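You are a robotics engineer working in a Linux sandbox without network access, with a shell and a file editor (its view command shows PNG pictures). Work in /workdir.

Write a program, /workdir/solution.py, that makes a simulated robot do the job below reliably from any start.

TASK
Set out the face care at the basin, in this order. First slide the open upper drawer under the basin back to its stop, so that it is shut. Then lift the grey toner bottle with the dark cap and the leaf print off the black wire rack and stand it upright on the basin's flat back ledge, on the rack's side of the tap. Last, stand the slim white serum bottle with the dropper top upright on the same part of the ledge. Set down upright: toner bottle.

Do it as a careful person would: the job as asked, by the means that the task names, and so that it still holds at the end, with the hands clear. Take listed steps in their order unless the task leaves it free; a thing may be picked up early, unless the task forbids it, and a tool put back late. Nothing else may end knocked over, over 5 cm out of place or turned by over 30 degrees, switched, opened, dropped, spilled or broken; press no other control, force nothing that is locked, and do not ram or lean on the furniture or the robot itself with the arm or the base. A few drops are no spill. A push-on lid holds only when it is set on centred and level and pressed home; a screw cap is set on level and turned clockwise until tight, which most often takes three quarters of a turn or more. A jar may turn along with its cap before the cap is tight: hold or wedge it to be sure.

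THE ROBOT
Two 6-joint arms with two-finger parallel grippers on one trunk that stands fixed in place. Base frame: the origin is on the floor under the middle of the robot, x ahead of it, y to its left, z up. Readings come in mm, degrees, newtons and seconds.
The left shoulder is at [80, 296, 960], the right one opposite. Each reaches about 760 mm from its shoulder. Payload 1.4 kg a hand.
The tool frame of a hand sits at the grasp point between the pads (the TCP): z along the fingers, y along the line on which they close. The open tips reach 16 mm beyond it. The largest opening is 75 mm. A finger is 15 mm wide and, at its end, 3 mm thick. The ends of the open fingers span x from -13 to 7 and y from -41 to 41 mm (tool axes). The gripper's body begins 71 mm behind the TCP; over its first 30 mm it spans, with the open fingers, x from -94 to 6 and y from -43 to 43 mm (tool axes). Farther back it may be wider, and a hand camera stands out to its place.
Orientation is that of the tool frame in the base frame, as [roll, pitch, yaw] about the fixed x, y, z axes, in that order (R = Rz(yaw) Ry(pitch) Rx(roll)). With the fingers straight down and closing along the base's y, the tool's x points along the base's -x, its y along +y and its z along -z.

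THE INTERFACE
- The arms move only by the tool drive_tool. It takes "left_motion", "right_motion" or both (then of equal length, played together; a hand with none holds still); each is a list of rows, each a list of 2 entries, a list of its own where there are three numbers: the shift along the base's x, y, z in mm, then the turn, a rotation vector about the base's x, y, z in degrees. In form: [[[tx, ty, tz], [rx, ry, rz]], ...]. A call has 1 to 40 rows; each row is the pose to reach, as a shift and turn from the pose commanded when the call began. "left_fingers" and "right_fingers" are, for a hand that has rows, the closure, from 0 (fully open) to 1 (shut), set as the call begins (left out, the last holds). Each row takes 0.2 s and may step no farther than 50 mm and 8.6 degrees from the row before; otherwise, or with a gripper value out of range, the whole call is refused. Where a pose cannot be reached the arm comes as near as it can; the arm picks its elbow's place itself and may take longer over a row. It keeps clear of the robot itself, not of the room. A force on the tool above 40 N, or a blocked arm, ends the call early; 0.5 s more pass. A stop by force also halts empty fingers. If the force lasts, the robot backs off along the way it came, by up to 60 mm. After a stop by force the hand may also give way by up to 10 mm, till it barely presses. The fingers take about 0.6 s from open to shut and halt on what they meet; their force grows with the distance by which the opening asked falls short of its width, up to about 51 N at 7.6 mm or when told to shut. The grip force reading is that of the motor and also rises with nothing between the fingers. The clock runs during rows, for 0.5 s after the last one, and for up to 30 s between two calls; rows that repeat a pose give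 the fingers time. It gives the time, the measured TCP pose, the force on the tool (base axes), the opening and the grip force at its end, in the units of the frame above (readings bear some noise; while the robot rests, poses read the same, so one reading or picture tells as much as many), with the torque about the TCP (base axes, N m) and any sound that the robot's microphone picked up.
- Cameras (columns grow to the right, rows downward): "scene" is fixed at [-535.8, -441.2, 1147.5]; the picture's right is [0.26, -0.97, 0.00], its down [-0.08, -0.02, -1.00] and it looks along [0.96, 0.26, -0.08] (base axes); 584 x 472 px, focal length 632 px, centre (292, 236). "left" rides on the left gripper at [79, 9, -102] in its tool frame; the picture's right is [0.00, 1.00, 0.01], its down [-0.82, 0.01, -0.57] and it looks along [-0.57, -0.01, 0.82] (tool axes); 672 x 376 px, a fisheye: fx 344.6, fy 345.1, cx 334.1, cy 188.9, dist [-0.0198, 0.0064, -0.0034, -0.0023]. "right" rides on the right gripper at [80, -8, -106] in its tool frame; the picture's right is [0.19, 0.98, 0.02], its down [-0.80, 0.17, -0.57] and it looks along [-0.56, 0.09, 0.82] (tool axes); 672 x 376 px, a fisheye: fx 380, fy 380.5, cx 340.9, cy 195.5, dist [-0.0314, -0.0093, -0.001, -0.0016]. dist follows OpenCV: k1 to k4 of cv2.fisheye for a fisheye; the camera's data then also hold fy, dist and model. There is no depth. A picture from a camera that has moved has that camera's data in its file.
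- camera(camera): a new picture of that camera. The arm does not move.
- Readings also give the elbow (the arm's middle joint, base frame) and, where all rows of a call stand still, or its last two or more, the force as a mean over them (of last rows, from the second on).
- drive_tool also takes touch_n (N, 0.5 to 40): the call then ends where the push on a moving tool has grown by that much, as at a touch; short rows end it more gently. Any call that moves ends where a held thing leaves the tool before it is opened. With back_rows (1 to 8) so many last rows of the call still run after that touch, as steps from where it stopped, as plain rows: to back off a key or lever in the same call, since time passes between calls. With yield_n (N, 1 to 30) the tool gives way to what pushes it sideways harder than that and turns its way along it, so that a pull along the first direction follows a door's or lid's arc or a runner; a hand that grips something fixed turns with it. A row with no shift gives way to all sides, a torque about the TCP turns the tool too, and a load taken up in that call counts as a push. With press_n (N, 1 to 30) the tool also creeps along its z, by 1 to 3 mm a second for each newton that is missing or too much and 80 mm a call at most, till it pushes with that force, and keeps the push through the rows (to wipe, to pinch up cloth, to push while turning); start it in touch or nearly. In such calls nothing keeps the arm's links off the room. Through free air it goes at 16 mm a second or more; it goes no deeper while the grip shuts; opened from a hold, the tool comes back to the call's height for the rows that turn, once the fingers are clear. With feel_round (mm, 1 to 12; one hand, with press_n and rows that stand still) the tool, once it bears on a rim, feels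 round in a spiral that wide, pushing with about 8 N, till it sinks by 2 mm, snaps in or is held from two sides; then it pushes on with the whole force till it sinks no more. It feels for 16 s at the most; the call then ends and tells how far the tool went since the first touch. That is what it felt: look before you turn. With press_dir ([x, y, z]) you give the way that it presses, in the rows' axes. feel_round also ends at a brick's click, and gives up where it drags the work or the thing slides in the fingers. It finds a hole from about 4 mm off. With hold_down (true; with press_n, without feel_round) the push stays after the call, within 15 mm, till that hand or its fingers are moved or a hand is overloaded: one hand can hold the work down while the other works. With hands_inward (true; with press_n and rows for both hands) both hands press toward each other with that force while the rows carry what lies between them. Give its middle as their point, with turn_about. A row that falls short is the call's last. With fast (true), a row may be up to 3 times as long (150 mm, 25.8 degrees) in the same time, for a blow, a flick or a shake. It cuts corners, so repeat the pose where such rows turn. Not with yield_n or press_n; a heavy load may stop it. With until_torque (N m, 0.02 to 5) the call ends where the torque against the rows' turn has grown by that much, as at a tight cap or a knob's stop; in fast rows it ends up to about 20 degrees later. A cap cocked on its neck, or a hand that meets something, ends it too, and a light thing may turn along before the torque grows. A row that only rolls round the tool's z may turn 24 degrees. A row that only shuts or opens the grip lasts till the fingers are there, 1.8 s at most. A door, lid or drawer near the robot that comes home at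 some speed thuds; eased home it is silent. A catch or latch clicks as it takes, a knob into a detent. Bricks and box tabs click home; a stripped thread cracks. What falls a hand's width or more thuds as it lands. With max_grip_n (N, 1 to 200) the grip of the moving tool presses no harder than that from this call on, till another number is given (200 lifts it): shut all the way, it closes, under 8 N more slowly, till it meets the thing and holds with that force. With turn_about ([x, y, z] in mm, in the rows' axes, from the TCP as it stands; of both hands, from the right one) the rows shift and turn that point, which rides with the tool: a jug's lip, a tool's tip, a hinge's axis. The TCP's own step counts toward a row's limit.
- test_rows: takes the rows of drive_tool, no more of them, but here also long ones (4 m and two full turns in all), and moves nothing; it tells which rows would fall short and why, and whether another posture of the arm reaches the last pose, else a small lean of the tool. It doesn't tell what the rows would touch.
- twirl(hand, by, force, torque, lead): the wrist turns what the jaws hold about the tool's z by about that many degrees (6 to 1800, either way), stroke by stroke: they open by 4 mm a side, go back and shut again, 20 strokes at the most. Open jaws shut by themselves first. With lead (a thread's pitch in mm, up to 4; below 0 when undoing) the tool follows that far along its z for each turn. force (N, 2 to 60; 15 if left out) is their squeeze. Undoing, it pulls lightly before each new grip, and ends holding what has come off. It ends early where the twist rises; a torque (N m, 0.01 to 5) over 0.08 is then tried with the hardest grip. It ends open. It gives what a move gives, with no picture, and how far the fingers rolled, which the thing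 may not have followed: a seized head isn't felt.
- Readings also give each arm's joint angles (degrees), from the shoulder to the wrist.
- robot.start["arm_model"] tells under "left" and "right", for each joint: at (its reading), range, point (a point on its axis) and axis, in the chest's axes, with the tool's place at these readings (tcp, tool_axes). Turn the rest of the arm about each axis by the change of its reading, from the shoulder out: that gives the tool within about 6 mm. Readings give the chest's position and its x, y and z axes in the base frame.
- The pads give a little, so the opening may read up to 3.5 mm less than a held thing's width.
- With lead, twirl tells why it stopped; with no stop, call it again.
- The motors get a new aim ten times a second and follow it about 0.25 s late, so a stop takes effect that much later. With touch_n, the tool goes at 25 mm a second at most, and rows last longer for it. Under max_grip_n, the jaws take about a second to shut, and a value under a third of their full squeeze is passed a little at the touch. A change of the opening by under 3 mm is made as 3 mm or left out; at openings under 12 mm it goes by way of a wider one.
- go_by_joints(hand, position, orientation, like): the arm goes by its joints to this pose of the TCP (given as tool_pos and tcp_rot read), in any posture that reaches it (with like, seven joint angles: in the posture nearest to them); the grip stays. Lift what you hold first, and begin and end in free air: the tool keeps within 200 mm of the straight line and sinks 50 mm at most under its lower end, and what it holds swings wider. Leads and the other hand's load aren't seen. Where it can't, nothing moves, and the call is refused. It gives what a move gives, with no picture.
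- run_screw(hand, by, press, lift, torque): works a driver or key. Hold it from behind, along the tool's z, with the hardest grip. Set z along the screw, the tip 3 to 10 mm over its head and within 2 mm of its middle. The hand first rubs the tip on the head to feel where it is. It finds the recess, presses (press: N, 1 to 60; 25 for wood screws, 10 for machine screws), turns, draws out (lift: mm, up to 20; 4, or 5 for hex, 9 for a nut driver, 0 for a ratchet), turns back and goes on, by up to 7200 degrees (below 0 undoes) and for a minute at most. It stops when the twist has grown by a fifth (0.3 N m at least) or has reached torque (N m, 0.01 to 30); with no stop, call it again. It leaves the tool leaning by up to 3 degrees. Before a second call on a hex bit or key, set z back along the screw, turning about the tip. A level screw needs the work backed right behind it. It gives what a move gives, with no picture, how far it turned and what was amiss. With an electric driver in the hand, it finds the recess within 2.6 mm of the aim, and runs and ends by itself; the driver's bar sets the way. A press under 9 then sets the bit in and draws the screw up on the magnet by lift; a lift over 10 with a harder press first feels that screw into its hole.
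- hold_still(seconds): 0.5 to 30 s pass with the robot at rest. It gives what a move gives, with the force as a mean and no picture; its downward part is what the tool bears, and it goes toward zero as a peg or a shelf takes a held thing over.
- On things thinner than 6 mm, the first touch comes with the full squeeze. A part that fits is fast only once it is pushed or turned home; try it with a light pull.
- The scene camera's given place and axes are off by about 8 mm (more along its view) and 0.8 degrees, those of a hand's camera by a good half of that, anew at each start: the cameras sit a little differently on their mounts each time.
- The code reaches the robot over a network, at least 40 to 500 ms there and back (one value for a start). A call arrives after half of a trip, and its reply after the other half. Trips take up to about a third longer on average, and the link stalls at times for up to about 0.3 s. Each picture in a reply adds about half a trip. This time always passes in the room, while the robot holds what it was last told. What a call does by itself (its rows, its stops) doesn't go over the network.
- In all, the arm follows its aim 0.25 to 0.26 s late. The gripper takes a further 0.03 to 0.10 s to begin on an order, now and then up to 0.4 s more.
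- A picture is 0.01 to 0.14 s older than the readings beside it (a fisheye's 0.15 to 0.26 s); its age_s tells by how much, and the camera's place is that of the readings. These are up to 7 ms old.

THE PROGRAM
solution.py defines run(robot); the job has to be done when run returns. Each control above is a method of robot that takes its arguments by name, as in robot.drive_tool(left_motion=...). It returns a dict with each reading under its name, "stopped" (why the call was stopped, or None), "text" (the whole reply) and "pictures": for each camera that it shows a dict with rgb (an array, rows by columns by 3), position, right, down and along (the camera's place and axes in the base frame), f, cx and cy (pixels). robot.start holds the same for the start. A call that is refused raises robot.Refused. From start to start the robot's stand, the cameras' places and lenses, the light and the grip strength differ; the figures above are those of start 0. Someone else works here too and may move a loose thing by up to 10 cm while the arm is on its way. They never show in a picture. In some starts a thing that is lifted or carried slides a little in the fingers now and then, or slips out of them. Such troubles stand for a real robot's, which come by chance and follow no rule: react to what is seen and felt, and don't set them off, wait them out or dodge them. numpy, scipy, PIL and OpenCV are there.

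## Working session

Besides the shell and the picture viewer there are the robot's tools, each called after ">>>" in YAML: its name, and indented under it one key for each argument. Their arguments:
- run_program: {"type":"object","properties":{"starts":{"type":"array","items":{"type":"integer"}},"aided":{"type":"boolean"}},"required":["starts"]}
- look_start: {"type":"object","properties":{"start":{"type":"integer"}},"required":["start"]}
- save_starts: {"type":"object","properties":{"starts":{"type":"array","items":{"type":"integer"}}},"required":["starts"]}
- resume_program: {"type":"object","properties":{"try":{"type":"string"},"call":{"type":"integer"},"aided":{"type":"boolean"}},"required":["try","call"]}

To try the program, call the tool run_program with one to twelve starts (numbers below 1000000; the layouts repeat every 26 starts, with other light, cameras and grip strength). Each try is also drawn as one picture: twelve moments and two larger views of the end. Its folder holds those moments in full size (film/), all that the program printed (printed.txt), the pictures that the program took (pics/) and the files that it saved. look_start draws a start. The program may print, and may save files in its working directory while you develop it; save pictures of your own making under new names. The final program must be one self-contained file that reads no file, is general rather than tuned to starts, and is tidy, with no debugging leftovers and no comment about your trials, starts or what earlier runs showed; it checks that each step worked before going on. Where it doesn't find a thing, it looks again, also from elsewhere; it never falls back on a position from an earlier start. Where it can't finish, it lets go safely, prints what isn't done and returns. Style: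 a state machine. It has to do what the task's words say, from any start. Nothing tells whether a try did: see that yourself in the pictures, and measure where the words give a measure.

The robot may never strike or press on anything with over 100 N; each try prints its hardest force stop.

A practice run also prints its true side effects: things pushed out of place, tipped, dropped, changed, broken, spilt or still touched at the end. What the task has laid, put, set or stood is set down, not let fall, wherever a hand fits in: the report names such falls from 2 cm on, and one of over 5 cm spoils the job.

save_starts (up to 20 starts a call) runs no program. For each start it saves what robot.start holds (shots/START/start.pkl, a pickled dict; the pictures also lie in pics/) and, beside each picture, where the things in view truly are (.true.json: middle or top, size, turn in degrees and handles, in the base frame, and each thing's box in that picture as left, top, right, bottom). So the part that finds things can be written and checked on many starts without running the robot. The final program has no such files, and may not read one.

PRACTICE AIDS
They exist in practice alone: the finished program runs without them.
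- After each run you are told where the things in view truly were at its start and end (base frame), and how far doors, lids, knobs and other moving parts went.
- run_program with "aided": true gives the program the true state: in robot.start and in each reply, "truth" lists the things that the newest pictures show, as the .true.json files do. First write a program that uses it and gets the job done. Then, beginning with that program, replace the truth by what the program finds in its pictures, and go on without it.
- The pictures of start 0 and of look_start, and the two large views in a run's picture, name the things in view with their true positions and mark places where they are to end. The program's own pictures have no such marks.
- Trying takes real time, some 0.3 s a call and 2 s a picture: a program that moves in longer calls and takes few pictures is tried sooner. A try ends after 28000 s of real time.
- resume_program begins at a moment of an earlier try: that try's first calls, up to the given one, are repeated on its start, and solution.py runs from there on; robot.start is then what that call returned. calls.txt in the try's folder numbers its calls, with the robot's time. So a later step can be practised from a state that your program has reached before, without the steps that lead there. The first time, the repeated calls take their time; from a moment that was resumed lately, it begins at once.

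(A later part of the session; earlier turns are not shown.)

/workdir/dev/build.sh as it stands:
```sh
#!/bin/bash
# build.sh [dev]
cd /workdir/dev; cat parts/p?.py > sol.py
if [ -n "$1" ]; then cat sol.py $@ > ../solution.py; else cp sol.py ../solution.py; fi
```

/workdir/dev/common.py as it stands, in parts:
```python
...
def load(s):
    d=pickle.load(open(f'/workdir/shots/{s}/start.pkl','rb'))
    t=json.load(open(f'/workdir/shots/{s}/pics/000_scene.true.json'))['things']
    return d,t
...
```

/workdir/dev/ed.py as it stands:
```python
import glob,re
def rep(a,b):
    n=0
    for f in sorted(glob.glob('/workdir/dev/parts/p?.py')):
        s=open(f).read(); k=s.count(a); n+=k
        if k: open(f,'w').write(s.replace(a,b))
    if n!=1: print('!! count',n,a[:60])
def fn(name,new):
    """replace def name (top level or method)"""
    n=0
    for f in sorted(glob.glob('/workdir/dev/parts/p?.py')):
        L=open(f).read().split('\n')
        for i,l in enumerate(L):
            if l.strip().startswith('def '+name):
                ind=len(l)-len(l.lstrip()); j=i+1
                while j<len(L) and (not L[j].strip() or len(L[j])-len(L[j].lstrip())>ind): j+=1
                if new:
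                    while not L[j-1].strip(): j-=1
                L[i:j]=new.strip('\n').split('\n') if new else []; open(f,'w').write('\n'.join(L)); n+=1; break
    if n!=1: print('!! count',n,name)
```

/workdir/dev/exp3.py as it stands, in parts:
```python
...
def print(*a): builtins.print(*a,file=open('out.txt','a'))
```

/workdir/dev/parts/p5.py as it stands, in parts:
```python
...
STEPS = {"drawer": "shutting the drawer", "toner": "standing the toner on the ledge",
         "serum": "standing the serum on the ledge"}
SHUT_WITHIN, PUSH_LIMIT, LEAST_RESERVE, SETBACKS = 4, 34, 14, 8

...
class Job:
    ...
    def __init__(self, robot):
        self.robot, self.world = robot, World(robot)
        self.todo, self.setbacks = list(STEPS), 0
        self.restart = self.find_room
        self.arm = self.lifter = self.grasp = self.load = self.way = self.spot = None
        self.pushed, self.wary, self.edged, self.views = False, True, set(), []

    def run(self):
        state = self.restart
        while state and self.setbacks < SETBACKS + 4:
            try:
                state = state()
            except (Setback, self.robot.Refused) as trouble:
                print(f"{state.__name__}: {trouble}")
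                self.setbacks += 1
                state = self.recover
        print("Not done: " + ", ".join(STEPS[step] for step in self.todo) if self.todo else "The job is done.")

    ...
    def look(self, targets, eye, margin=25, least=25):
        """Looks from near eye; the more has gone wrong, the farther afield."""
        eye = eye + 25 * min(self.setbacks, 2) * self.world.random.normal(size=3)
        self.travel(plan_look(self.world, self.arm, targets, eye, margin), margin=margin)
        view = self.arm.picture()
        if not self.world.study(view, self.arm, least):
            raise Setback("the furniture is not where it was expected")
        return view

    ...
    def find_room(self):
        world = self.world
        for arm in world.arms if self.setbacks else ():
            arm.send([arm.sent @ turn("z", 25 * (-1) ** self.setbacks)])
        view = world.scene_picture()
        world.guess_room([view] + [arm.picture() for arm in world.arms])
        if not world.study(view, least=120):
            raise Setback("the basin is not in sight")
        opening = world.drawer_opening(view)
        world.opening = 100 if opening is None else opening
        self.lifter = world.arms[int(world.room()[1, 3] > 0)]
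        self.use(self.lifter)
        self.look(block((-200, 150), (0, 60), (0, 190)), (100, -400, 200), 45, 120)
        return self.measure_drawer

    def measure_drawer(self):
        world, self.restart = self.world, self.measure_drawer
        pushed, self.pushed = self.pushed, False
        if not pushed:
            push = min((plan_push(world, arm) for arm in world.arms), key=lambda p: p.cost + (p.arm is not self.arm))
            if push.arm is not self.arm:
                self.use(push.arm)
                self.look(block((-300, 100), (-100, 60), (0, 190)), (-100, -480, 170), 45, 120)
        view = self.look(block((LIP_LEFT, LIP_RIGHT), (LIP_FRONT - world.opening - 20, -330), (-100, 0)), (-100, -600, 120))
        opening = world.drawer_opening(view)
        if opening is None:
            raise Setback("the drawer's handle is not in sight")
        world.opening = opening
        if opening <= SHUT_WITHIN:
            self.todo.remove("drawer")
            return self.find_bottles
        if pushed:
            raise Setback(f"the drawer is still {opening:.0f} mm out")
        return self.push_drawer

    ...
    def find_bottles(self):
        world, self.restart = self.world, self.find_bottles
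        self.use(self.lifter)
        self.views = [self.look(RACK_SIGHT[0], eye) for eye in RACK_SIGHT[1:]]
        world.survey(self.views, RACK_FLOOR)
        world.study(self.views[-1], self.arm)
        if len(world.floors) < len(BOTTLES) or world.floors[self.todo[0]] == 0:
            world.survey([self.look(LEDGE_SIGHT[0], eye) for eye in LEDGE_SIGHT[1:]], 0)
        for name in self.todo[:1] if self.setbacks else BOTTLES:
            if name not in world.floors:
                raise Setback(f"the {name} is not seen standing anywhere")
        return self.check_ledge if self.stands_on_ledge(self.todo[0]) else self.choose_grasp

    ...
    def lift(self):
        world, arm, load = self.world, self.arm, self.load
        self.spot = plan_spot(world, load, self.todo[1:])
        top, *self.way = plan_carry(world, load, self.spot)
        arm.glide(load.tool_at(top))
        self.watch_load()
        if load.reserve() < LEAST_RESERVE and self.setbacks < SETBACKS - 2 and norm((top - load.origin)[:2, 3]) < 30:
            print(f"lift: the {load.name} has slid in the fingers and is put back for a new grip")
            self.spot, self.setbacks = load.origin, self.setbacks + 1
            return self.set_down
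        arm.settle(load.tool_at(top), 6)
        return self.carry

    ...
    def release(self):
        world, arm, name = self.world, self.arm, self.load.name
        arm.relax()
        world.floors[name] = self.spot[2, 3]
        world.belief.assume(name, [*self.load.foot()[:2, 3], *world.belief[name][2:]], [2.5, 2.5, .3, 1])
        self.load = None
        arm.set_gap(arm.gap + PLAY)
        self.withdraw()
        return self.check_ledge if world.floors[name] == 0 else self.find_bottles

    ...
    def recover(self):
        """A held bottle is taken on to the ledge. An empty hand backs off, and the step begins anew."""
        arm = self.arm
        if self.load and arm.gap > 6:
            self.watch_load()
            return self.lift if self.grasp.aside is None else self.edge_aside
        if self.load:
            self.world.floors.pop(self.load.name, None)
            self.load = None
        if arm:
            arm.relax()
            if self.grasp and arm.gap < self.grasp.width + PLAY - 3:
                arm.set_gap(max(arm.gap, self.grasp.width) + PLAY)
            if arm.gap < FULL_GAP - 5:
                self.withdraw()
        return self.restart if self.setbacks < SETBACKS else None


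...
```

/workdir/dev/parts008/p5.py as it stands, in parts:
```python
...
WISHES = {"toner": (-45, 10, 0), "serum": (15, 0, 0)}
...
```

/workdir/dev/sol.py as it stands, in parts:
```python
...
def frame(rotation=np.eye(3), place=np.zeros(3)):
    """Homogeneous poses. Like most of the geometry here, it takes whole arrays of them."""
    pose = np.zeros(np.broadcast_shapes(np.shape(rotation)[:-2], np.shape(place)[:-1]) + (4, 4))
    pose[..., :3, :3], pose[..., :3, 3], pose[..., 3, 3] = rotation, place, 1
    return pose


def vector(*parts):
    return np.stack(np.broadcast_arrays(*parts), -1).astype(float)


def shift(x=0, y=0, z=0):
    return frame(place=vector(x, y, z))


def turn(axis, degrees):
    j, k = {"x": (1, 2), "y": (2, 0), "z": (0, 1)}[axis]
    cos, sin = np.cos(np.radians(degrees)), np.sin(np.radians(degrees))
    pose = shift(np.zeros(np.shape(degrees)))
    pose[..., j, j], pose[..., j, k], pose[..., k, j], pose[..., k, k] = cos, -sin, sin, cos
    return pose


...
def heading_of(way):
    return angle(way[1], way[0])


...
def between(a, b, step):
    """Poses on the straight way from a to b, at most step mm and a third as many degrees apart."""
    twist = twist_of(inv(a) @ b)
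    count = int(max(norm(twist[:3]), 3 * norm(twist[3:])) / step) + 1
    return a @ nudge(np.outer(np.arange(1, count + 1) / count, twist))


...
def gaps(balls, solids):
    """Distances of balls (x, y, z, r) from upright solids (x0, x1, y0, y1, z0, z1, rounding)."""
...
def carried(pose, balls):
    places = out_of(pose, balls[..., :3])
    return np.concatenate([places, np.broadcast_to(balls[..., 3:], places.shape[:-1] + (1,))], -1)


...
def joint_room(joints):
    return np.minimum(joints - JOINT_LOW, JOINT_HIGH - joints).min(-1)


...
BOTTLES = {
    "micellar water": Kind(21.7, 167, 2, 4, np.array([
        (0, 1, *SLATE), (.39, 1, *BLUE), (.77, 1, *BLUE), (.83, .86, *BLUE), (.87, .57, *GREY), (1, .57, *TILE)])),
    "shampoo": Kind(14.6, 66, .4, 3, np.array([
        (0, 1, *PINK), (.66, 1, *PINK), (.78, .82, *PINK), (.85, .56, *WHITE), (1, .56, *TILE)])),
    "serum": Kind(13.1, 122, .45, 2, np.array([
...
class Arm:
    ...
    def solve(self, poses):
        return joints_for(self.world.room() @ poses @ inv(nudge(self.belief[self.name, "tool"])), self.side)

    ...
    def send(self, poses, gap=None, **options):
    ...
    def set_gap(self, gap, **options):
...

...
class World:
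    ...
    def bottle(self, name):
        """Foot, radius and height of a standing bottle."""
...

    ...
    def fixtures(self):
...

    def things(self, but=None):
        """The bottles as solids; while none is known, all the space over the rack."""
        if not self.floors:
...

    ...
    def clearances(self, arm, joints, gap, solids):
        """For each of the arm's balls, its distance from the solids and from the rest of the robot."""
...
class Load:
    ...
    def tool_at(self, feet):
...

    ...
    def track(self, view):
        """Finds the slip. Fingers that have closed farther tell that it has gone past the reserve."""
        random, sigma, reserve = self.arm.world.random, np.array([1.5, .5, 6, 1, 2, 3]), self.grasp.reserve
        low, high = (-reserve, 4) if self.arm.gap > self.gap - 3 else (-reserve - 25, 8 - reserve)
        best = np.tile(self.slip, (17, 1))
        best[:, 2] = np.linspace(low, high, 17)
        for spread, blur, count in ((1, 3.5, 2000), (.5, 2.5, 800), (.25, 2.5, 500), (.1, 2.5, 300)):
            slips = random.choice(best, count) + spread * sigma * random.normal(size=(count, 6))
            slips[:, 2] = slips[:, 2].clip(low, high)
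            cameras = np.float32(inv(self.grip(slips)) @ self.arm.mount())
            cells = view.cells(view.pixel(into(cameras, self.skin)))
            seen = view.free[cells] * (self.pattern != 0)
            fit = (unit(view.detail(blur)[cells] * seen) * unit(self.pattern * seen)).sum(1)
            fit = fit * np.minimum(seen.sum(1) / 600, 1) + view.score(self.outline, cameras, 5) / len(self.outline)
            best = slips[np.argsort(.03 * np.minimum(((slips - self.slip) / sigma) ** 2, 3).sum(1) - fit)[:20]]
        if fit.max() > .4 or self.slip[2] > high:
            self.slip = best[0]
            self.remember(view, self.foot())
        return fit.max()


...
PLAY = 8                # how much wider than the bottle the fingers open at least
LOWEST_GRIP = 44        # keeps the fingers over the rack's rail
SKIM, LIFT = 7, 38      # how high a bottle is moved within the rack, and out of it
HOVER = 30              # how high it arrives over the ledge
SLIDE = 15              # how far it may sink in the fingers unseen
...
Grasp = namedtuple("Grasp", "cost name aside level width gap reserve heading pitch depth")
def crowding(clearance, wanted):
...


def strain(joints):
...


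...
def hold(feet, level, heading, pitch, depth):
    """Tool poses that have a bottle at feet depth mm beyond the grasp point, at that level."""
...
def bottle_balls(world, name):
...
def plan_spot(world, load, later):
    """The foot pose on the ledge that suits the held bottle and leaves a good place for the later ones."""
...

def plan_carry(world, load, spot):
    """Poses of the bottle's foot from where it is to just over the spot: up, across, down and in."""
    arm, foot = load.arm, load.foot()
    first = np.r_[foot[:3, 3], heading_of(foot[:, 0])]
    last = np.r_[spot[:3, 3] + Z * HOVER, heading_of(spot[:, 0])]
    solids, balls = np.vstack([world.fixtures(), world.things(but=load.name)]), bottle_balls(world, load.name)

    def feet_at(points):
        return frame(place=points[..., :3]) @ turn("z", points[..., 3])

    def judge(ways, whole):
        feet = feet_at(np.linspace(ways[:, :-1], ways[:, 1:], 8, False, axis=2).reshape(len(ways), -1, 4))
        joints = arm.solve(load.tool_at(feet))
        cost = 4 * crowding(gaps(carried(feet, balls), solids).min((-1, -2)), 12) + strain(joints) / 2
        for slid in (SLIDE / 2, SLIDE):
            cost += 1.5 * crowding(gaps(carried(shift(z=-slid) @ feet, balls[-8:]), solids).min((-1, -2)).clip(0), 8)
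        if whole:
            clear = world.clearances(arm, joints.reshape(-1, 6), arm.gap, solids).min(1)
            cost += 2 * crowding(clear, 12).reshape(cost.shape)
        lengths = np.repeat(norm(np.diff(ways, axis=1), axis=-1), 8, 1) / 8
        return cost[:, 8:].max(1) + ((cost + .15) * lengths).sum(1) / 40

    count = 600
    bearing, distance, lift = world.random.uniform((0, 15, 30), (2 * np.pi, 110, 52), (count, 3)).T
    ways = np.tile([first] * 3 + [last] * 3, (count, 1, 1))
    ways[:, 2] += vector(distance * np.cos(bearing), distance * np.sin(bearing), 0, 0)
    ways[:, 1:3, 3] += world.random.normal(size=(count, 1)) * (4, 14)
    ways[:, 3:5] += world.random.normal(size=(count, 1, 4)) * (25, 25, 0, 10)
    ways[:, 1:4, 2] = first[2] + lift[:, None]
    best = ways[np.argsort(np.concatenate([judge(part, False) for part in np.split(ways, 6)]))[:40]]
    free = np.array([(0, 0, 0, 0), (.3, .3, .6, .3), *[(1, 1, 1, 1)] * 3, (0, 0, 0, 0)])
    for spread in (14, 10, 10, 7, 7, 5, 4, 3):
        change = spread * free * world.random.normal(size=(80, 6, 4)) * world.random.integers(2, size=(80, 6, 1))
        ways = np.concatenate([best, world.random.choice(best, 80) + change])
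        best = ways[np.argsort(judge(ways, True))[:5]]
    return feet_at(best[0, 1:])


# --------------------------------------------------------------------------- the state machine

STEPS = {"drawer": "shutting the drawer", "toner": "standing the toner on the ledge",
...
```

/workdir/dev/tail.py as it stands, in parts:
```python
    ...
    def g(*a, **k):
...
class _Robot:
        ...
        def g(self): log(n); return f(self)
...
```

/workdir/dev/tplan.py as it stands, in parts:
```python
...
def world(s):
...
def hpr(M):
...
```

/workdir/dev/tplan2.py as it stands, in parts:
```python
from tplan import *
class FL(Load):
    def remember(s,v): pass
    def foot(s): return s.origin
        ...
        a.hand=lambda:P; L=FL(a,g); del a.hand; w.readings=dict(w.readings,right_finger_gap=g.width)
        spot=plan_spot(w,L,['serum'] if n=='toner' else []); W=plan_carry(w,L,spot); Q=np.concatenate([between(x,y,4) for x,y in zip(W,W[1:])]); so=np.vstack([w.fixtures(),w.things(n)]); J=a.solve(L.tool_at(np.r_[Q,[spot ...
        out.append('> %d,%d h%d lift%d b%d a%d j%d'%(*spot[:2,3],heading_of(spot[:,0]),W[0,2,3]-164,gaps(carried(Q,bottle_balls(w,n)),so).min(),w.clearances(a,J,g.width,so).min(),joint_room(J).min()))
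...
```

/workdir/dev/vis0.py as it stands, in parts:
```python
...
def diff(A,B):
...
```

```bash
cd /workdir/dev && python3 - <<'E'
from ed import *
rep('(-reserve - 25, 8 - reserve)','(-reserve - 20, -reserve - 2)')
s=open('tplan2.py').read().replace('def remember(s,v)','def remember(s,v,f)').replace('FL(a,g)','FL(a,g,[])')
s=s.replace("        spot=plan_spot(w,L,['serum'] if n=='toner' else []);","        spot=plan_spot(w,L,['serum'] if n=='toner' else []); pickle.dump((s,w.belief.mean,w.floors,tuple(g),spot),open(f'/tmp/carry_{s}_{n}.pkl','wb'));").replace('from tplan import *','from tplan import *\nimport pickle')
open('tplan2.py','w').write(s)
E
./build.sh tail.py; export OMP_NUM_THREADS=1 OPENBLAS_NUM_THREADS=1; (python3 tplan2.py $(seq 0 2 25) > /tmp/p0.txt & python3 tplan2.py $(seq 1 2 25) > /tmp/p1.txt; wait); sort -n /tmp/p0.txt /tmp/p1.txt | sed 's/  */ /g'
```

```text
0 | T2.3 l108 h72 p18 g8 c5,11,9 [-14 -4] T0.3 l48 h76 p21 g12 c8,6,13 > -47,0 h105 lift40 b7 a14 j32 | S0.7 l44 h66 p21 g12 c5,13,6 > 10,-15 h77 lift43 b15 a9 j20 12
1 | T2.8 l110 h68 p15 g8 c3,9,7 [-14 -2] T0.2 l49 h74 p21 g12 c5,8,7 > -48,0 h77 lift45 b7 a9 j23 | S2.4 l44 h84 p15 g8 c2,6,9 > 21,0 h70 lift48 b11 a12 j21 15
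2 | T4.4 l107 h72 p0 g8 c2,7,8 [-18 -6] T0.6 l47 h78 p9 g12 c7,3,12 > -47,0 h91 lift47 b7 a12 j20 | S1.8 l44 h66 p21 g8 c3,9,8 > 10,-14 h77 lift48 b11 a10 j23 12
3 | T7.4 l107 h84 p-9 g8 c0,5,17 [-20 -2] T2.2 l47 h86 p0 g17 c6,3,8 > 48,-23 h133 lift44 b7 a8 j17 | S7.3 l44 h82 p15 g8 c3,8,8 > -54,-30 h105 lift45 b14 a4 j13 23
4 | T10.1 l108 h84 p-12 g8 c-1,3,12 [-20 -2] T2.7 l48 h92 p6 g12 c5,0,13 > -48,-11 h105 lift45 b7 a4 j11 | S3.2 l44 h88 p0 g12 c5,12,7 > 54,-15 h126 lift47 b11 a11 j23 20
5 | T3.0 l107 h66 p15 g8 c3,8,7 [-16 -4] T0.3 l46 h72 p21 g12 c7,6,11 > -48,11 h77 lift46 b8 a10 j25 | S1.8 l44 h88 p15 g12 c4,9,8 > 21,0 h70 lift47 b14 a9 j21 11
6 | T3.9 l111 h74 p0 g8 c3,8,10 [-18 -2] T0.6 l50 h82 p9 g17 c6,4,14 > -48,0 h91 lift44 b7 a5 j23 | S1.4 l44 h70 p21 g12 c4,12,5 > 10,-15 h77 lift46 b11 a9 j9 11
7 | T2.9 l106 h70 p18 g8 c3,8,9 [-16 -4] T0.3 l46 h76 p21 g12 c7,6,10 > -47,11 h91 lift47 b8 a16 j28 | S1.6 l44 h72 p18 g12 c6,13,6 > 10,0 h70 lift47 b14 a9 j17 12
8 | T7.9 l109 h80 p-12 g8 c0,5,16 [-18 -2] T2.5 l48 h84 p0 g12 c5,3,10 > 47,-22 h133 lift45 b6 a12 j15 | S5.7 l44 h70 p12 g8 c1,6,9 > -32,-30 h91 lift48 b15 a11 j17 20
9 | M11.9 l149 h90 p-15 g17 c10,13,14 [22 10] S7.2 l68 h126 p9 g17 c6,16,32 [34 -2] T2.8 l50 h100 p0 g12 c6,2,11 > 58,0 h119 lift35 b6 a8 j5 | S8.1 l44 h86 p12 g17 c6,5,7 > 10,-30 h140 lift47 b10 a3 j28 38
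10 | T6.8 l110 h78 p6 g8 c0,4,11 [-18 -4] T0.6 l49 h84 p15 g12 c5,3,13 > -48,0 h98 lift43 b7 a10 j22 | S2.7 l44 h72 p21 g8 c4,9,8 > 21,-15 h77 lift46 b10 a9 j17 21
11 | T3.9 l104 h74 p15 g8 c1,7,9 [-18 -2] T0.3 l44 h80 p21 g12 c8,6,8 > -47,11 h98 lift33 b7 a9 j23 | S2.2 l44 h72 p18 g8 c5,11,6 > 10,-14 h77 lift48 b15 a10 j15 12
12 | T4.2 l104 h70 p12 g8 c1,6,9 [-16 0] T0.3 l44 h74 p18 g12 c6,6,10 > -47,0 h91 lift45 b7 a13 j13 | S4.5 l44 h68 p21 g8 c0,5,9 > 10,-15 h77 lift45 b16 a11 j18 15
13 | T5.0 l107 h72 p-9 g8 c0,6,9 [-20 0] T0.4 l47 h82 p9 g12 c8,6,12 > -47,0 h98 lift49 b7 a13 j24 | S2.6 l44 h68 p21 g8 c4,9,8 > 10,-14 h77 lift48 b15 a10 j21 14
14 | T5.4 l107 h78 p-15 g8 c3,8,15 [-16 -2] T1.7 l46 h88 p6 g12 c5,0,11 > -47,-11 h91 lift47 b7 a9 j12 | S2.0 l44 h70 p0 g12 c5,12,7 > 42,-14 h133 lift46 b10 a9 j27 12
15 | T3.0 l107 h68 p15 g8 c3,9,7 [-16 -2] T0.3 l47 h78 p21 g12 c6,7,12 > -48,0 h91 lift47 b8 a11 j33 | S4.7 l44 h76 p15 g8 c0,4,8 > 21,0 h70 lift46 b10 a10 j13 14
16 | T8.6 l106 h86 p6 g8 c-1,3,13 [-20 -2] T1.1 l46 h88 p12 g12 c8,3,10 > -48,-11 h98 lift48 b8 a7 j16 | S3.6 l44 h76 p18 g8 c3,8,8 > 64,-29 h119 lift46 b6 a9 j15 21
17 | T11.1 l106 h84 p-12 g8 c0,4,17 [-18 -4] T4.4 l46 h86 p-3 g12 c6,0,4 > 48,-11 h133 lift49 b0 a0 j12 | S6.0 l44 h88 p12 g8 c4,8,9 > -54,-30 h105 lift48 b18 a11 j12 20
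18 | T4.6 l111 h72 p-9 g8 c1,7,8 [-18 -2] T0.5 l50 h84 p9 g12 c6,3,15 > -47,0 h98 lift38 b6 a12 j25 | S4.5 l44 h92 p0 g8 c0,4,7 > 53,-14 h133 lift46 b7 a11 j19 14
19 | M13.6 l155 h88 p-18 g17 c17,22,11 [20 16] S7.8 l44 h98 p0 g17 c7,11,7 [30 2] T3.5 l47 h100 p0 g12 c4,1,8 > 57,0 h119 lift34 b4 a8 j8 | S8.4 l44 h86 p12 g17 c5,5,8 > 10,-30 h140 lift48 b14 a6 j25 39
20 | T2.5 l111 h72 p18 g8 c4,9,6 [-14 -4] T0.1 l50 h76 p21 g12 c6,8,10 > -48,11 h91 lift41 b5 a11 j17 | S3.8 l44 h74 p18 g8 c2,7,8 > 10,-15 h77 lift35 b11 a9 j19 14
21 | T4.1 l110 h84 p3 g8 c3,8,11 [-14 -2] T0.8 l49 h86 p9 g12 c6,2,15 > -39,0 h98 lift44 b7 a15 j20 | S3.1 l44 h90 p0 g12 c4,8,7 > 53,-14 h133 lift40 b11 a12 j17 15
22 | T3.1 l110 h74 p18 g8 c3,8,9 [-16 -4] T0.2 l49 h78 p24 g12 c6,7,11 > -48,0 h98 lift36 b6 a10 j28 | S1.3 l44 h82 p21 g12 c4,10,8 > 10,-15 h77 lift48 b11 a9 j17 12
23 | T2.9 l105 h66 p12 g8 c3,9,7 [-16 -6] T0.3 l45 h72 p21 g12 c7,6,10 > -47,11 h77 lift46 b8 a11 j18 | S0.5 l44 h72 p15 g12 c5,12,7 > 21,0 h70 lift49 b10 a9 j15 11
24 | T2.2 l104 h76 p18 g12 c5,12,8 [-12 -6] T0.3 l44 h80 p21 g12 c8,5,10 > -48,11 h98 lift47 b10 a17 j27 | S2.8 l44 h84 p15 g8 c1,6,8 > 10,0 h70 lift48 b15 a12 j8 14
25 | T3.2 l109 h66 p15 g8 c2,8,8 [-16 -2] T0.2 l48 h76 p21 g12 c6,7,9 > -48,0 h77 lift45 b7 a13 j25 | S4.2 l44 h66 p15 g8 c0,6,9 > 21,0 h70 lift46 b13 a11 j21 14
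```

```bash
cd /workdir/dev && cat > tcarry.py <<'E'
from tplan import *
import pickle
class FL(Load):
    def remember(s,v,f): pass
    def foot(s): return s.origin
for it in sys.argv[1:]:
    n={'t':'toner','s':'serum'}[it[-1]]; s,mean,floors,g,spot=pickle.load(open(f'/tmp/carry_{it[:-1]}_{n}.pkl','rb')); g=Grasp(*g)
    w=world(s); w.opening=0; a=w.arms[0]; a.picture=lambda:None; w.belief.mean=mean; w.floors=floors
    P=hold(w.bottle(n)[0],g.level,g.heading,g.pitch,g.depth); a.hand=lambda:P; L=FL(a,g,[]); del a.hand; w.readings=dict(w.readings,right_finger_gap=g.width); o=[]; t0=time.time()
    for k in range(5):
        W=plan_carry(w,L,spot); Q=np.concatenate([between(x,y,2) for x,y in zip(W,W[1:])]); J=a.solve(L.tool_at(Q)); B=carried(Q,bottle_balls(w,n))
        o.append('l%d b%d,%d a%d,%d j%d |'%(W[0,2,3]-164,*[gaps(B,so).min() for so in (w.fixtures(),w.things(n))],*[w.clearances(a,J,g.width,so).min() for so in (w.fixtures(),w.things(n))],joint_room(J).min()))
    print(it,*o,round((time.time()-t0)/5,1),flush=True)
    if len(sys.argv)==2: print([hpr(L.tool_at(x))[:4] for x in W])
E
export OMP_NUM_THREADS=1 OPENBLAS_NUM_THREADS=1; (python3 tcarry.py 17t 9t 19t 4t 11t > /tmp/p0.txt & python3 tcarry.py 3t 9s 3s 16s 20s; wait); cat /tmp/p0.txt
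```

```text
3t l44 b7,7 a8,11 j17 | l47 b7,8 a10,12 j17 | l46 b8,7 a9,11 j12 | l47 b7,6 a6,13 j21 | l47 b8,7 a15,9 j22 | 2.1
9s l47 b21,12 a3,9 j24 | l47 b17,12 a3,8 j25 | l47 b21,10 a3,9 j26 | l48 b18,10 a3,8 j29 | l47 b19,10 a3,9 j30 | 2.1
3s l47 b21,17 a13,12 j13 | l48 b20,17 a11,12 j13 | l51 b24,17 a12,12 j13 | l44 b20,15 a10,10 j13 | l45 b19,14 a14,9 j13 | 2.0
16s l32 b6,11 a10,7 j13 | l47 b6,13 a19,9 j14 | l47 b6,13 a15,9 j19 | l47 b6,14 a11,9 j14 | l44 b6,14 a14,10 j13 | 1.9
20s l40 b11,12 a13,7 j19 | l44 b16,10 a16,9 j19 | l51 b11,15 a14,11 j19 | l42 b18,13 a14,8 j19 | l46 b15,12 a12,8 j19 | 1.8
17t l49 b4,0 a14,0 j11 | l45 b7,8 a11,15 j12 | l45 b8,7 a14,13 j10 | l56 b0,1 a14,-1 j17 | l48 b9,7 a14,9 j15 | 2.1
9t l35 b7,6 a11,11 j5 | l34 b7,7 a11,12 j6 | l42 b8,7 a11,16 j12 | l33 b7,6 a11,12 j8 | l38 b8,6 a11,13 j17 | 2.0
19t l34 b7,4 a10,10 j8 | l43 b7,6 a8,10 j5 | l45 b7,6 a10,14 j5 | l33 b7,6 a10,12 j14 | l35 b8,6 a10,12 j6 | 2.0
4t l45 b8,7 a10,10 j11 | l45 b7,8 a10,8 j10 | l46 b7,7 a8,7 j8 | l42 b6,8 a6,9 j11 | l45 b8,8 a9,9 j11 | 1.9
11t l33 b7,7 a15,8 j23 | l49 b7,8 a13,15 j27 | l48 b7,8 a9,13 j30 | l48 b8,8 a16,13 j18 | l47 b7,8 a14,13 j30 | 1.9
```

```bash
cd /workdir/dev && python3 - <<'E'
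from ed import *
fn('plan_carry(','''
def plan_carry(world, load, spot):
    """Poses of the bottle's foot from where it is to just over the spot: up, across, down and in."""
    arm, foot, random = load.arm, load.foot(), world.random
    first = np.r_[foot[:3, 3], heading_of(foot[:, 0])]
    last = np.r_[spot[:3, 3] + Z * HOVER, heading_of(spot[:, 0])]
    solids, balls = np.vstack([world.fixtures(), world.things(but=load.name)]), bottle_balls(world, load.name)
    free = np.array([(0, 0, 0, 0), (.3, .3, .4, .3), (1, 1, .4, 1), (1, 1, 1, 1), (1, 1, 1, 1), (0, 0, 0, 0)])

    def feet_at(points):
        return frame(place=points[..., :3]) @ turn("z", points[..., 3])

    def tightness(clear):
        return crowding(clear, 12) + crowding(clear, 5)

    def judge(ways, whole=True):
        feet = feet_at(np.linspace(ways[:, :-1], ways[:, 1:], 8, False, axis=2).reshape(len(ways), -1, 4))
        joints = arm.solve(load.tool_at(feet))
        cost = 4 * tightness(gaps(carried(feet, balls), solids).min((-1, -2))) + strain(joints) / 2
        for slid in (SLIDE / 2, SLIDE):
            cost += 1.5 * crowding(gaps(carried(shift(z=-slid) @ feet, balls[-8:]), solids).min((-1, -2)).clip(0), 8)
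        if whole:
            clear = world.clearances(arm, joints.reshape(-1, 6), arm.gap, solids).min(1)
            cost += 2 * tightness(clear).reshape(cost.shape)
        lengths = np.repeat(norm(np.diff(ways, axis=1), axis=-1), 8, 1) / 8
        too_low = (load.origin[2, 3] + LIFT - ways[:, 1:3, 2]).clip(0).sum(1)
        return cost[:, 8:].max(1) + ((cost + .15) * lengths).sum(1) / 40 + too_low / 8

    def attempt(count=400):
        bearing, distance = random.uniform((0, 15), (2 * np.pi, 110), (count, 2)).T
        ways = np.tile([first] * 3 + [last] * 3, (count, 1, 1))
        ways[:, 2] += vector(distance * np.cos(bearing), distance * np.sin(bearing), 0, 0)
        ways[:, 1:3, 3] += random.normal(size=(count, 1)) * (4, 14)
        ways[:, 3:5] += random.normal(size=(count, 1, 4)) * (25, 25, 0, 10)
        ways[::2, 3] = (3 * ways[::2, 2] + ways[::2, 3]) / 4
        ways[:, 1:4, 2] = load.origin[2, 3] + LIFT
        best = ways[np.argsort(np.concatenate([judge(part, False) for part in np.split(ways, 4)]))[:40]]
        for spread in (14, 10, 10, 7, 7, 5, 4, 3):
            change = spread * free * random.normal(size=(80, 6, 4)) * random.integers(2, size=(80, 6, 1))
            ways = np.concatenate([best, random.choice(best, 80) + change])
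            best = ways[np.argsort(judge(ways))[:5]]
        return best[0]

    attempts = np.array([attempt() for _ in range(3)])
    return feet_at(attempts[judge(attempts).argmin(), 1:])
''')
rep('SKIM, LIFT = 7, 38 ','SKIM, LIFT = 7, 45 ')
E
./build.sh tail.py; export OMP_NUM_THREADS=1 OPENBLAS_NUM_THREADS=1; (python3 tcarry.py 17t 9t 19t 4t 11t > /tmp/p0.txt & python3 tcarry.py 3t 9s 3s 16s 20s; wait); cat /tmp/p0.txt
```

```text
3t l47 b7,7 a12,15 j15 | l47 b8,8 a19,12 j18 | l48 b7,8 a16,12 j18 | l46 b7,8 a19,12 j23 | l46 b7,8 a11,14 j22 | 5.5
9s l46 b20,10 a3,8 j30 | l47 b20,10 a3,8 j29 | l47 b19,10 a3,7 j25 | l46 b16,11 a3,9 j31 | l46 b17,10 a3,8 j30 | 5.1
3s l48 b19,16 a7,12 j13 | l46 b20,16 a10,12 j13 | l45 b20,15 a16,10 j13 | l47 b14,14 a12,10 j13 | l45 b11,15 a13,11 j13 | 5.1
16s l49 b6,14 a14,10 j19 | l48 b6,13 a16,10 j17 | l48 b6,12 a12,9 j21 | l46 b6,14 a16,10 j17 | l45 b6,13 a9,8 j19 | 5.0
20s l46 b10,12 a21,7 j19 | l51 b11,14 a11,9 j19 | l47 b11,15 a16,10 j19 | l48 b14,16 a15,12 j19 | l45 b20,13 a16,9 j19 | 5.1
17t l46 b8,8 a7,11 j14 | l46 b7,7 a14,8 j13 | l46 b7,8 a14,14 j7 | l47 b8,8 a14,15 j8 | l47 b7,7 a14,10 j8 | 5.3
9t l43 b7,7 a11,17 j9 | l43 b7,7 a11,16 j11 | l43 b6,6 a11,13 j12 | l40 b7,6 a11,17 j11 | l39 b8,6 a11,15 j8 | 5.0
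19t l43 b7,6 a10,12 j14 | l46 b7,8 a10,13 j6 | l43 b7,6 a10,10 j7 | l42 b6,6 a10,15 j8 | l46 b8,8 a10,15 j8 | 5.0
4t l46 b8,7 a6,9 j11 | l44 b7,8 a10,11 j11 | l46 b8,8 a8,10 j11 | l45 b7,8 a10,9 j11 | l45 b7,8 a10,9 j11 | 5.1
11t l46 b8,8 a9,14 j27 | l45 b8,8 a17,13 j22 | l48 b7,8 a16,15 j26 | l47 b8,8 a16,12 j22 | l49 b7,8 a17,14 j26 | 5.2
```

```bash
cd /workdir/dev && python3 - <<'E'
from ed import *
rep('SHUT_WITHIN, PUSH_LIMIT, LEAST_RESERVE, SETBACKS = 4, 34, 14, 8','''SHUT_WITHIN = 4         # how far out a shut drawer may seem to be
PUSH_LIMIT = 34         # newtons, friction included
LEAST_RESERVE = 16      # a bottle with less way left to slide is gripped anew
REGRIPS, TRIES, SETBACKS = 4, 6, 16''')
rep('''        self.todo, self.setbacks = list(STEPS), 0
''','''        self.todo = list(STEPS)
        self.setbacks = self.streak = self.regrips = 0
''')
rep('while state and self.setbacks < SETBACKS + 4:','while state and self.setbacks < SETBACKS + TRIES:')
rep('''                self.setbacks += 1
                state = self.recover''','''                self.setbacks, self.streak, state = self.setbacks + 1, self.streak + 1, self.recover''')
rep('25 * min(self.setbacks, 2) *','25 * np.clip(self.streak - 1, 0, 2) *')
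rep('''        for arm in world.arms if self.setbacks else ():
            arm.send([arm.sent @ turn("z", 25 * (-1) ** self.setbacks)])''','''        for arm in world.arms if self.streak else ():
            arm.send([arm.sent @ turn("z", 25 * (-1) ** self.streak)])''')
rep('''            self.todo.remove("drawer")
''','''            self.todo, self.streak = list(WISHES), 0
''')
rep('self.todo[:1] if self.setbacks else BOTTLES','self.todo[:1] if self.streak > 1 else BOTTLES')
rep('self.setbacks < SETBACKS - 2 and','self.regrips < REGRIPS and')
rep('self.spot, self.setbacks = load.origin, self.setbacks + 1','self.spot, self.regrips = load.origin, self.regrips + 1')
rep('''        self.load = None
        arm.set_gap(arm.gap + PLAY)''','''        self.load, self.streak = None, 0
        arm.set_gap(arm.gap + PLAY)''')
rep('return self.restart if self.setbacks < SETBACKS else None','return self.restart if self.streak < TRIES and self.setbacks < SETBACKS else None')
E
./build.sh tail.py; grep -n "setbacks" parts/p5.py
```

```text
26:        self.setbacks = self.streak = self.regrips = 0
33:        while state and self.setbacks < SETBACKS + TRIES:
38:                self.setbacks, self.streak, state = self.setbacks + 1, self.streak + 1, self.recover
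264:        return self.restart if self.streak < TRIES and self.setbacks < SETBACKS else None
```

>>> run_program:
  starts: [45,40,36,2,43,29,30,38,41,42,44,46]
  aided: true

```text
start 45: the program did not end by itself; ended at 179 s after 57 calls; force stops 0; side effects: none; picture: runs/015_start45/film.png
truly, at the start (base frame, mm): upper vanity drawer middle [669.0, 86.0, 605.0], slid to 80.0 (shut 0.0, open 290.0); face toner bottle middle [777.0, -355.0, 1078.0], turned -151.0 degrees; basin ledge top [803.0, -262.0, 853.0], turned -131.0 degrees; face serum bottle middle [701.0, -388.0, 1078.0], turned -150.0 degrees; face cleanser bottle pump middle [395.0, -346.0, 706.0], slid to -0.0 (shut 0.0, open 14.0); hair oil bottle pump middle [464.0, -390.0, 714.0], slid to -0.0 (shut 0.0, open 14.0); pothos vine middle [610.0, -418.0, 841.0], turned to 0.0 degrees (shut -25.0, open 25.0); door handle middle [548.0, 467.0, 1024.0], turned to -0.0 degrees (shut 0.0, open 40.0); hair mask jar middle [418.0, -274.0, 617.0], turned -161.0 degrees; face cleanser pump bottle middle [397.0, -351.0, 616.0], turned -161.0 degrees; self tan tube middle [518.0, -281.0, 638.0], turned -156.0 degrees; face toner bottle middle [445.0, -208.0, 621.0], turned -161.0 degrees; hair oil pump bottle middle [465.0, -394.0, 620.0], turned -171.0 degrees; hand cream tube middle [316.0, -352.0, 613.0], turned -161.0 degrees; mascara middle [501.0, -354.0, 607.0], turned -131.0 degrees; night cream jar middle [345.0, -300.0, 584.0], turned -131.0 degrees
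truly, at the end (base frame, mm): upper vanity drawer middle [729.0, 34.0, 605.0], slid to -0.0 (shut 0.0, open 290.0); face toner bottle middle [777.0, -355.0, 1078.0], turned -151.0 degrees; basin ledge top [803.0, -262.0, 853.0], turned -131.0 degrees; face serum bottle middle [701.0, -388.0, 1078.0], turned -150.0 degrees; pothos vine middle [612.0, -418.0, 1109.0], turned to 0.0 degrees (shut -25.0, open 25.0); travel shampoo bottle middle [761.0, -310.0, 1050.0], turned 166.0 degrees; micellar water bottle middle [736.0, -400.0, 1101.0], turned -148.0 degrees; door handle middle [548.0, 467.0, 1024.0], turned to -0.0 degrees (shut 0.0, open 40.0); pothos vine middle [610.0, -418.0, 841.0], turned to 0.0 degrees (shut -25.0, open 25.0); pothos vine middle [617.0, -414.0, 1341.0], turned to -0.0 degrees (shut -25.0, open 25.0); sea shell middle [902.0, -263.0, 1236.0], turned 167.0 degrees; votive candle middle [863.0, -455.0, 1246.0], turned -134.0 degrees; basin tap lever middle [920.0, -128.0, 993.0], turned to -0.0 degrees (shut 0.0, open 25.0); potted fern middle [889.0, -376.0, 1323.0], turned -160.0 degrees; basin mixer collar middle [919.0, -131.0, 965.0], turned to 90.0 degrees (shut 0.0, open 90.0); oak door middle [366.0, 685.0, 1002.0], turned to 9.0 degrees (shut 0.0, open 100.0)
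truly, parts that move: upper vanity drawer slides from 0 (shut) to 290 (open) mm: 80 at the start, -0 to 80 on the way, -0 at the end; face cleanser bottle pump slides from 0 (shut) to 14 (open) mm: -0 at the start, -0 to -0 on the way, -0 at the end; hair oil bottle pump slides from 0 (shut) to 14 (open) mm: -0 at the start, -0 to -0 on the way, -0 at the end; pothos vine turns from -25 (shut) to 25 (open) degrees: 0 at the start, 0 to 0 on the way, 0 at the end; door handle turns from 0 (shut) to 40 (open) degrees: -0 at the start, -0 to -0 on the way, -0 at the end; pothos vine turns from -25 (shut) to 25 (open) degrees: 0 at the start, 0 to 0 on the way, 0 at the end; basin plug slides from 0 (shut) to 18 (open) mm: -0 at the start, -0 to -0 on the way, -0 at the end; basin tap lever turns from 0 (shut) to 25 (open) degrees: -0 at the start, -0 to -0 on the way, -0 at the end

start 40: the program did not end by itself; ended at 147 s after 43 calls; force stops 0; side effects: grey toner is still touched; picture: runs/015_start40/film.png
truly, at the start (base frame, mm): upper vanity drawer middle [649.0, -98.0, 608.0], slid to 80.0 (shut 0.0, open 290.0); face toner bottle middle [703.0, -546.0, 1079.0], turned -156.0 degrees; basin ledge top [738.0, -460.0, 856.0], turned -138.0 degrees; face serum bottle middle [609.0, -571.0, 1080.0], turned -169.0 degrees; face cleanser bottle pump middle [323.0, -492.0, 708.0], slid to -0.0 (shut 0.0, open 14.0); face toner bottle middle [389.0, -361.0, 629.0], turned -168.0 degrees; oak door middle [425.0, 535.0, 1004.0], turned to 9.0 degrees (shut 0.0, open 100.0); hair oil bottle pump middle [386.0, -544.0, 716.0], slid to -0.0 (shut 0.0, open 14.0); self tan tube middle [452.0, -443.0, 643.0], turned -163.0 degrees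; hair mask jar middle [354.0, -423.0, 614.0], turned -168.0 degrees; door handle middle [578.0, 296.0, 1026.0], turned to -0.0 degrees (shut 0.0, open 40.0); pothos vine middle [527.0, -591.0, 843.0], turned to 0.0 degrees (shut -25.0, open 25.0); face cleanser pump bottle middle [324.0, -497.0, 619.0], turned -168.0 degrees; mascara middle [426.0, -513.0, 612.0], turned -138.0 degrees; night cream jar middle [278.0, -439.0, 586.0], turned -138.0 degrees; hair oil pump bottle middle [386.0, -548.0, 623.0], turned -178.0 degrees
truly, at the end (base frame, mm): upper vanity drawer middle [702.0, -157.0, 608.0], slid to -0.0 (shut 0.0, open 290.0); face toner bottle middle [710.0, -534.0, 1086.0], turned -156.0 degrees; basin ledge top [738.0, -460.0, 856.0], turned -138.0 degrees; face serum bottle middle [609.0, -571.0, 1080.0], turned -169.0 degrees; micellar water bottle middle [658.0, -571.0, 1100.0], turned 179.0 degrees; travel shampoo bottle middle [696.0, -497.0, 1054.0], turned -150.0 degrees; votive candle middle [753.0, -630.0, 1250.0], turned -138.0 degrees; sea shell middle [838.0, -487.0, 1255.0], turned -48.0 degrees; pothos vine middle [529.0, -591.0, 1111.0], turned to 0.0 degrees (shut -25.0, open 25.0); potted fern middle [812.0, -595.0, 1325.0], turned -178.0 degrees; marble tumbler middle [934.0, -474.0, 1276.0], turned -101.0 degrees; pothos vine middle [534.0, -588.0, 1343.0], turned to -0.0 degrees (shut -25.0, open 25.0); basin tap lever middle [871.0, -343.0, 995.0], turned to -0.0 degrees (shut 0.0, open 25.0); oak door middle [425.0, 535.0, 1004.0], turned to 9.0 degrees (shut 0.0, open 100.0); electric toothbrush middle [940.0, -462.0, 1336.0], turned -101.0 degrees; basin mixer collar middle [870.0, -345.0, 968.0], turned to 90.0 degrees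 (shut 0.0, open 90.0)
truly, parts that move: upper vanity drawer slides from 0 (shut) to 290 (open) mm: 80 at the start, -0 to 80 on the way, -0 at the end; face cleanser bottle pump slides from 0 (shut) to 14 (open) mm: -0 at the start, -0 to -0 on the way, -0 at the end; oak door turns from 0 (shut) to 100 (open) degrees: 9 at the start, 9 to 9 on the way, 9 at the end; hair oil bottle pump slides from 0 (shut) to 14 (open) mm: -0 at the start, -0 to -0 on the way, -0 at the end; door handle turns from 0 (shut) to 40 (open) degrees: -0 at the start, -0 to -0 on the way, -0 at the end; pothos vine turns from -25 (shut) to 25 (open) degrees: 0 at the start, 0 to 0 on the way, 0 at the end; pothos vine turns from -25 (shut) to 25 (open) degrees: 0 at the start, 0 to 0 on the way, 0 at the end; pothos vine turns from -25 (shut) to 25 (open) degrees: 0 at the start, 0 to 0 on the way, 0 at the end

start 36: the program ran to its end; ended at 379 s after 130 calls; force stops 0; side effects: none; picture: runs/015_start36/film.png
truly, at the start (base frame, mm): upper vanity drawer middle [559.0, 111.0, 602.0], slid to 80.0 (shut 0.0, open 290.0); face toner bottle middle [655.0, -331.0, 1075.0], turned -153.0 degrees; basin ledge top [682.0, -242.0, 850.0], turned -133.0 degrees; face serum bottle middle [571.0, -374.0, 1075.0], turned -146.0 degrees; pothos vine middle [485.0, -392.0, 838.0], turned to 0.0 degrees (shut -25.0, open 25.0); hair oil bottle pump middle [340.0, -359.0, 711.0], slid to -0.0 (shut 0.0, open 14.0); face cleanser bottle pump middle [273.0, -314.0, 703.0], slid to -0.0 (shut 0.0, open 14.0); pothos vine middle [487.0, -392.0, 1106.0], turned to 0.0 degrees (shut -25.0, open 25.0); self tan tube middle [397.0, -252.0, 630.0], turned -158.0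 degrees; mascara middle [378.0, -324.0, 607.0], turned -133.0 degrees; hair oil pump bottle middle [341.0, -364.0, 617.0], turned -173.0 degrees; travel shampoo bottle middle [635.0, -285.0, 1049.0], turned 179.0 degrees; hair mask jar middle [297.0, -242.0, 612.0], turned -163.0 degrees; micellar water bottle middle [610.0, -345.0, 1098.0], turned -122.0 degrees; face cleanser pump bottle middle [274.0, -318.0, 613.0], turned -163.0 degrees; face toner bottle middle [326.0, -177.0, 622.0], turned -163.0 degrees
truly, at the end (base frame, mm): upper vanity drawer middle [617.0, 56.0, 602.0], slid to -0.0 (shut 0.0, open 290.0); face toner bottle middle [712.0, -204.0, 911.0], turned -146.0 degrees; basin ledge top [682.0, -242.0, 850.0], turned -133.0 degrees; face serum bottle middle [641.0, -265.0, 911.0], turned -97.0 degrees; basin plug middle [691.0, -14.0, 789.0], slid to -0.0 (shut 0.0, open 18.0); basin mixer collar middle [802.0, -114.0, 962.0], turned to 90.0 degrees (shut 0.0, open 90.0); basin tap lever middle [803.0, -111.0, 990.0], turned to -0.0 degrees (shut 0.0, open 25.0); travel shampoo bottle middle [635.0, -285.0, 1049.0], turned 179.0 degrees; micellar water bottle middle [610.0, -345.0, 1098.0], turned -122.0 degrees; pothos vine middle [487.0, -392.0, 1106.0], turned to 0.0 degrees (shut -25.0, open 25.0); pothos vine middle [485.0, -392.0, 838.0], turned to 0.0 degrees (shut -25.0, open 25.0); roll-on middle [675.0, -143.0, 594.0], turned -157.0 degrees; hand cream tube middle [637.0, -183.0, 605.0], turned -134.0 degrees; sea shell middle [791.0, -248.0, 1249.0], turned -43.0 degrees; plasters box middle [718.0, -90.0, 595.0], turned -127.0 degrees; hand cream tube middle [749.0, 67.0, 605.0], turned -127.0 degrees
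truly, parts that move: upper vanity drawer slides from 0 (shut) to 290 (open) mm: 80 at the start, 0 to 80 on the way, -0 at the end; pothos vine turns from -25 (shut) to 25 (open) degrees: 0 at the start, 0 to 0 on the way, 0 at the end; hair oil bottle pump slides from 0 (shut) to 14 (open) mm: -0 at the start, -0 to -0 on the way, -0 at the end; face cleanser bottle pump slides from 0 (shut) to 14 (open) mm: -0 at the start, -0 to -0 on the way, -0 at the end; pothos vine turns from -25 (shut) to 25 (open) degrees: 0 at the start, 0 to 0 on the way, 0 at the end; basin plug slides from 0 (shut) to 18 (open) mm: -0 at the start, -0 to -0 on the way, -0 at the end; basin tap lever turns from 0 (shut) to 25 (open) degrees: -0 at the start, -0 to -0 on the way, -0 at the end; basin mixer collar turns from 0 (shut) to 90 (open) degrees: 90 at the start, 90 to 90 on the way, 90 at the end
The job is done.

start 2: the program ran to its end; ended at 309 s after 118 calls; force stops 0; side effects: none; picture: runs/015_start2/film.png
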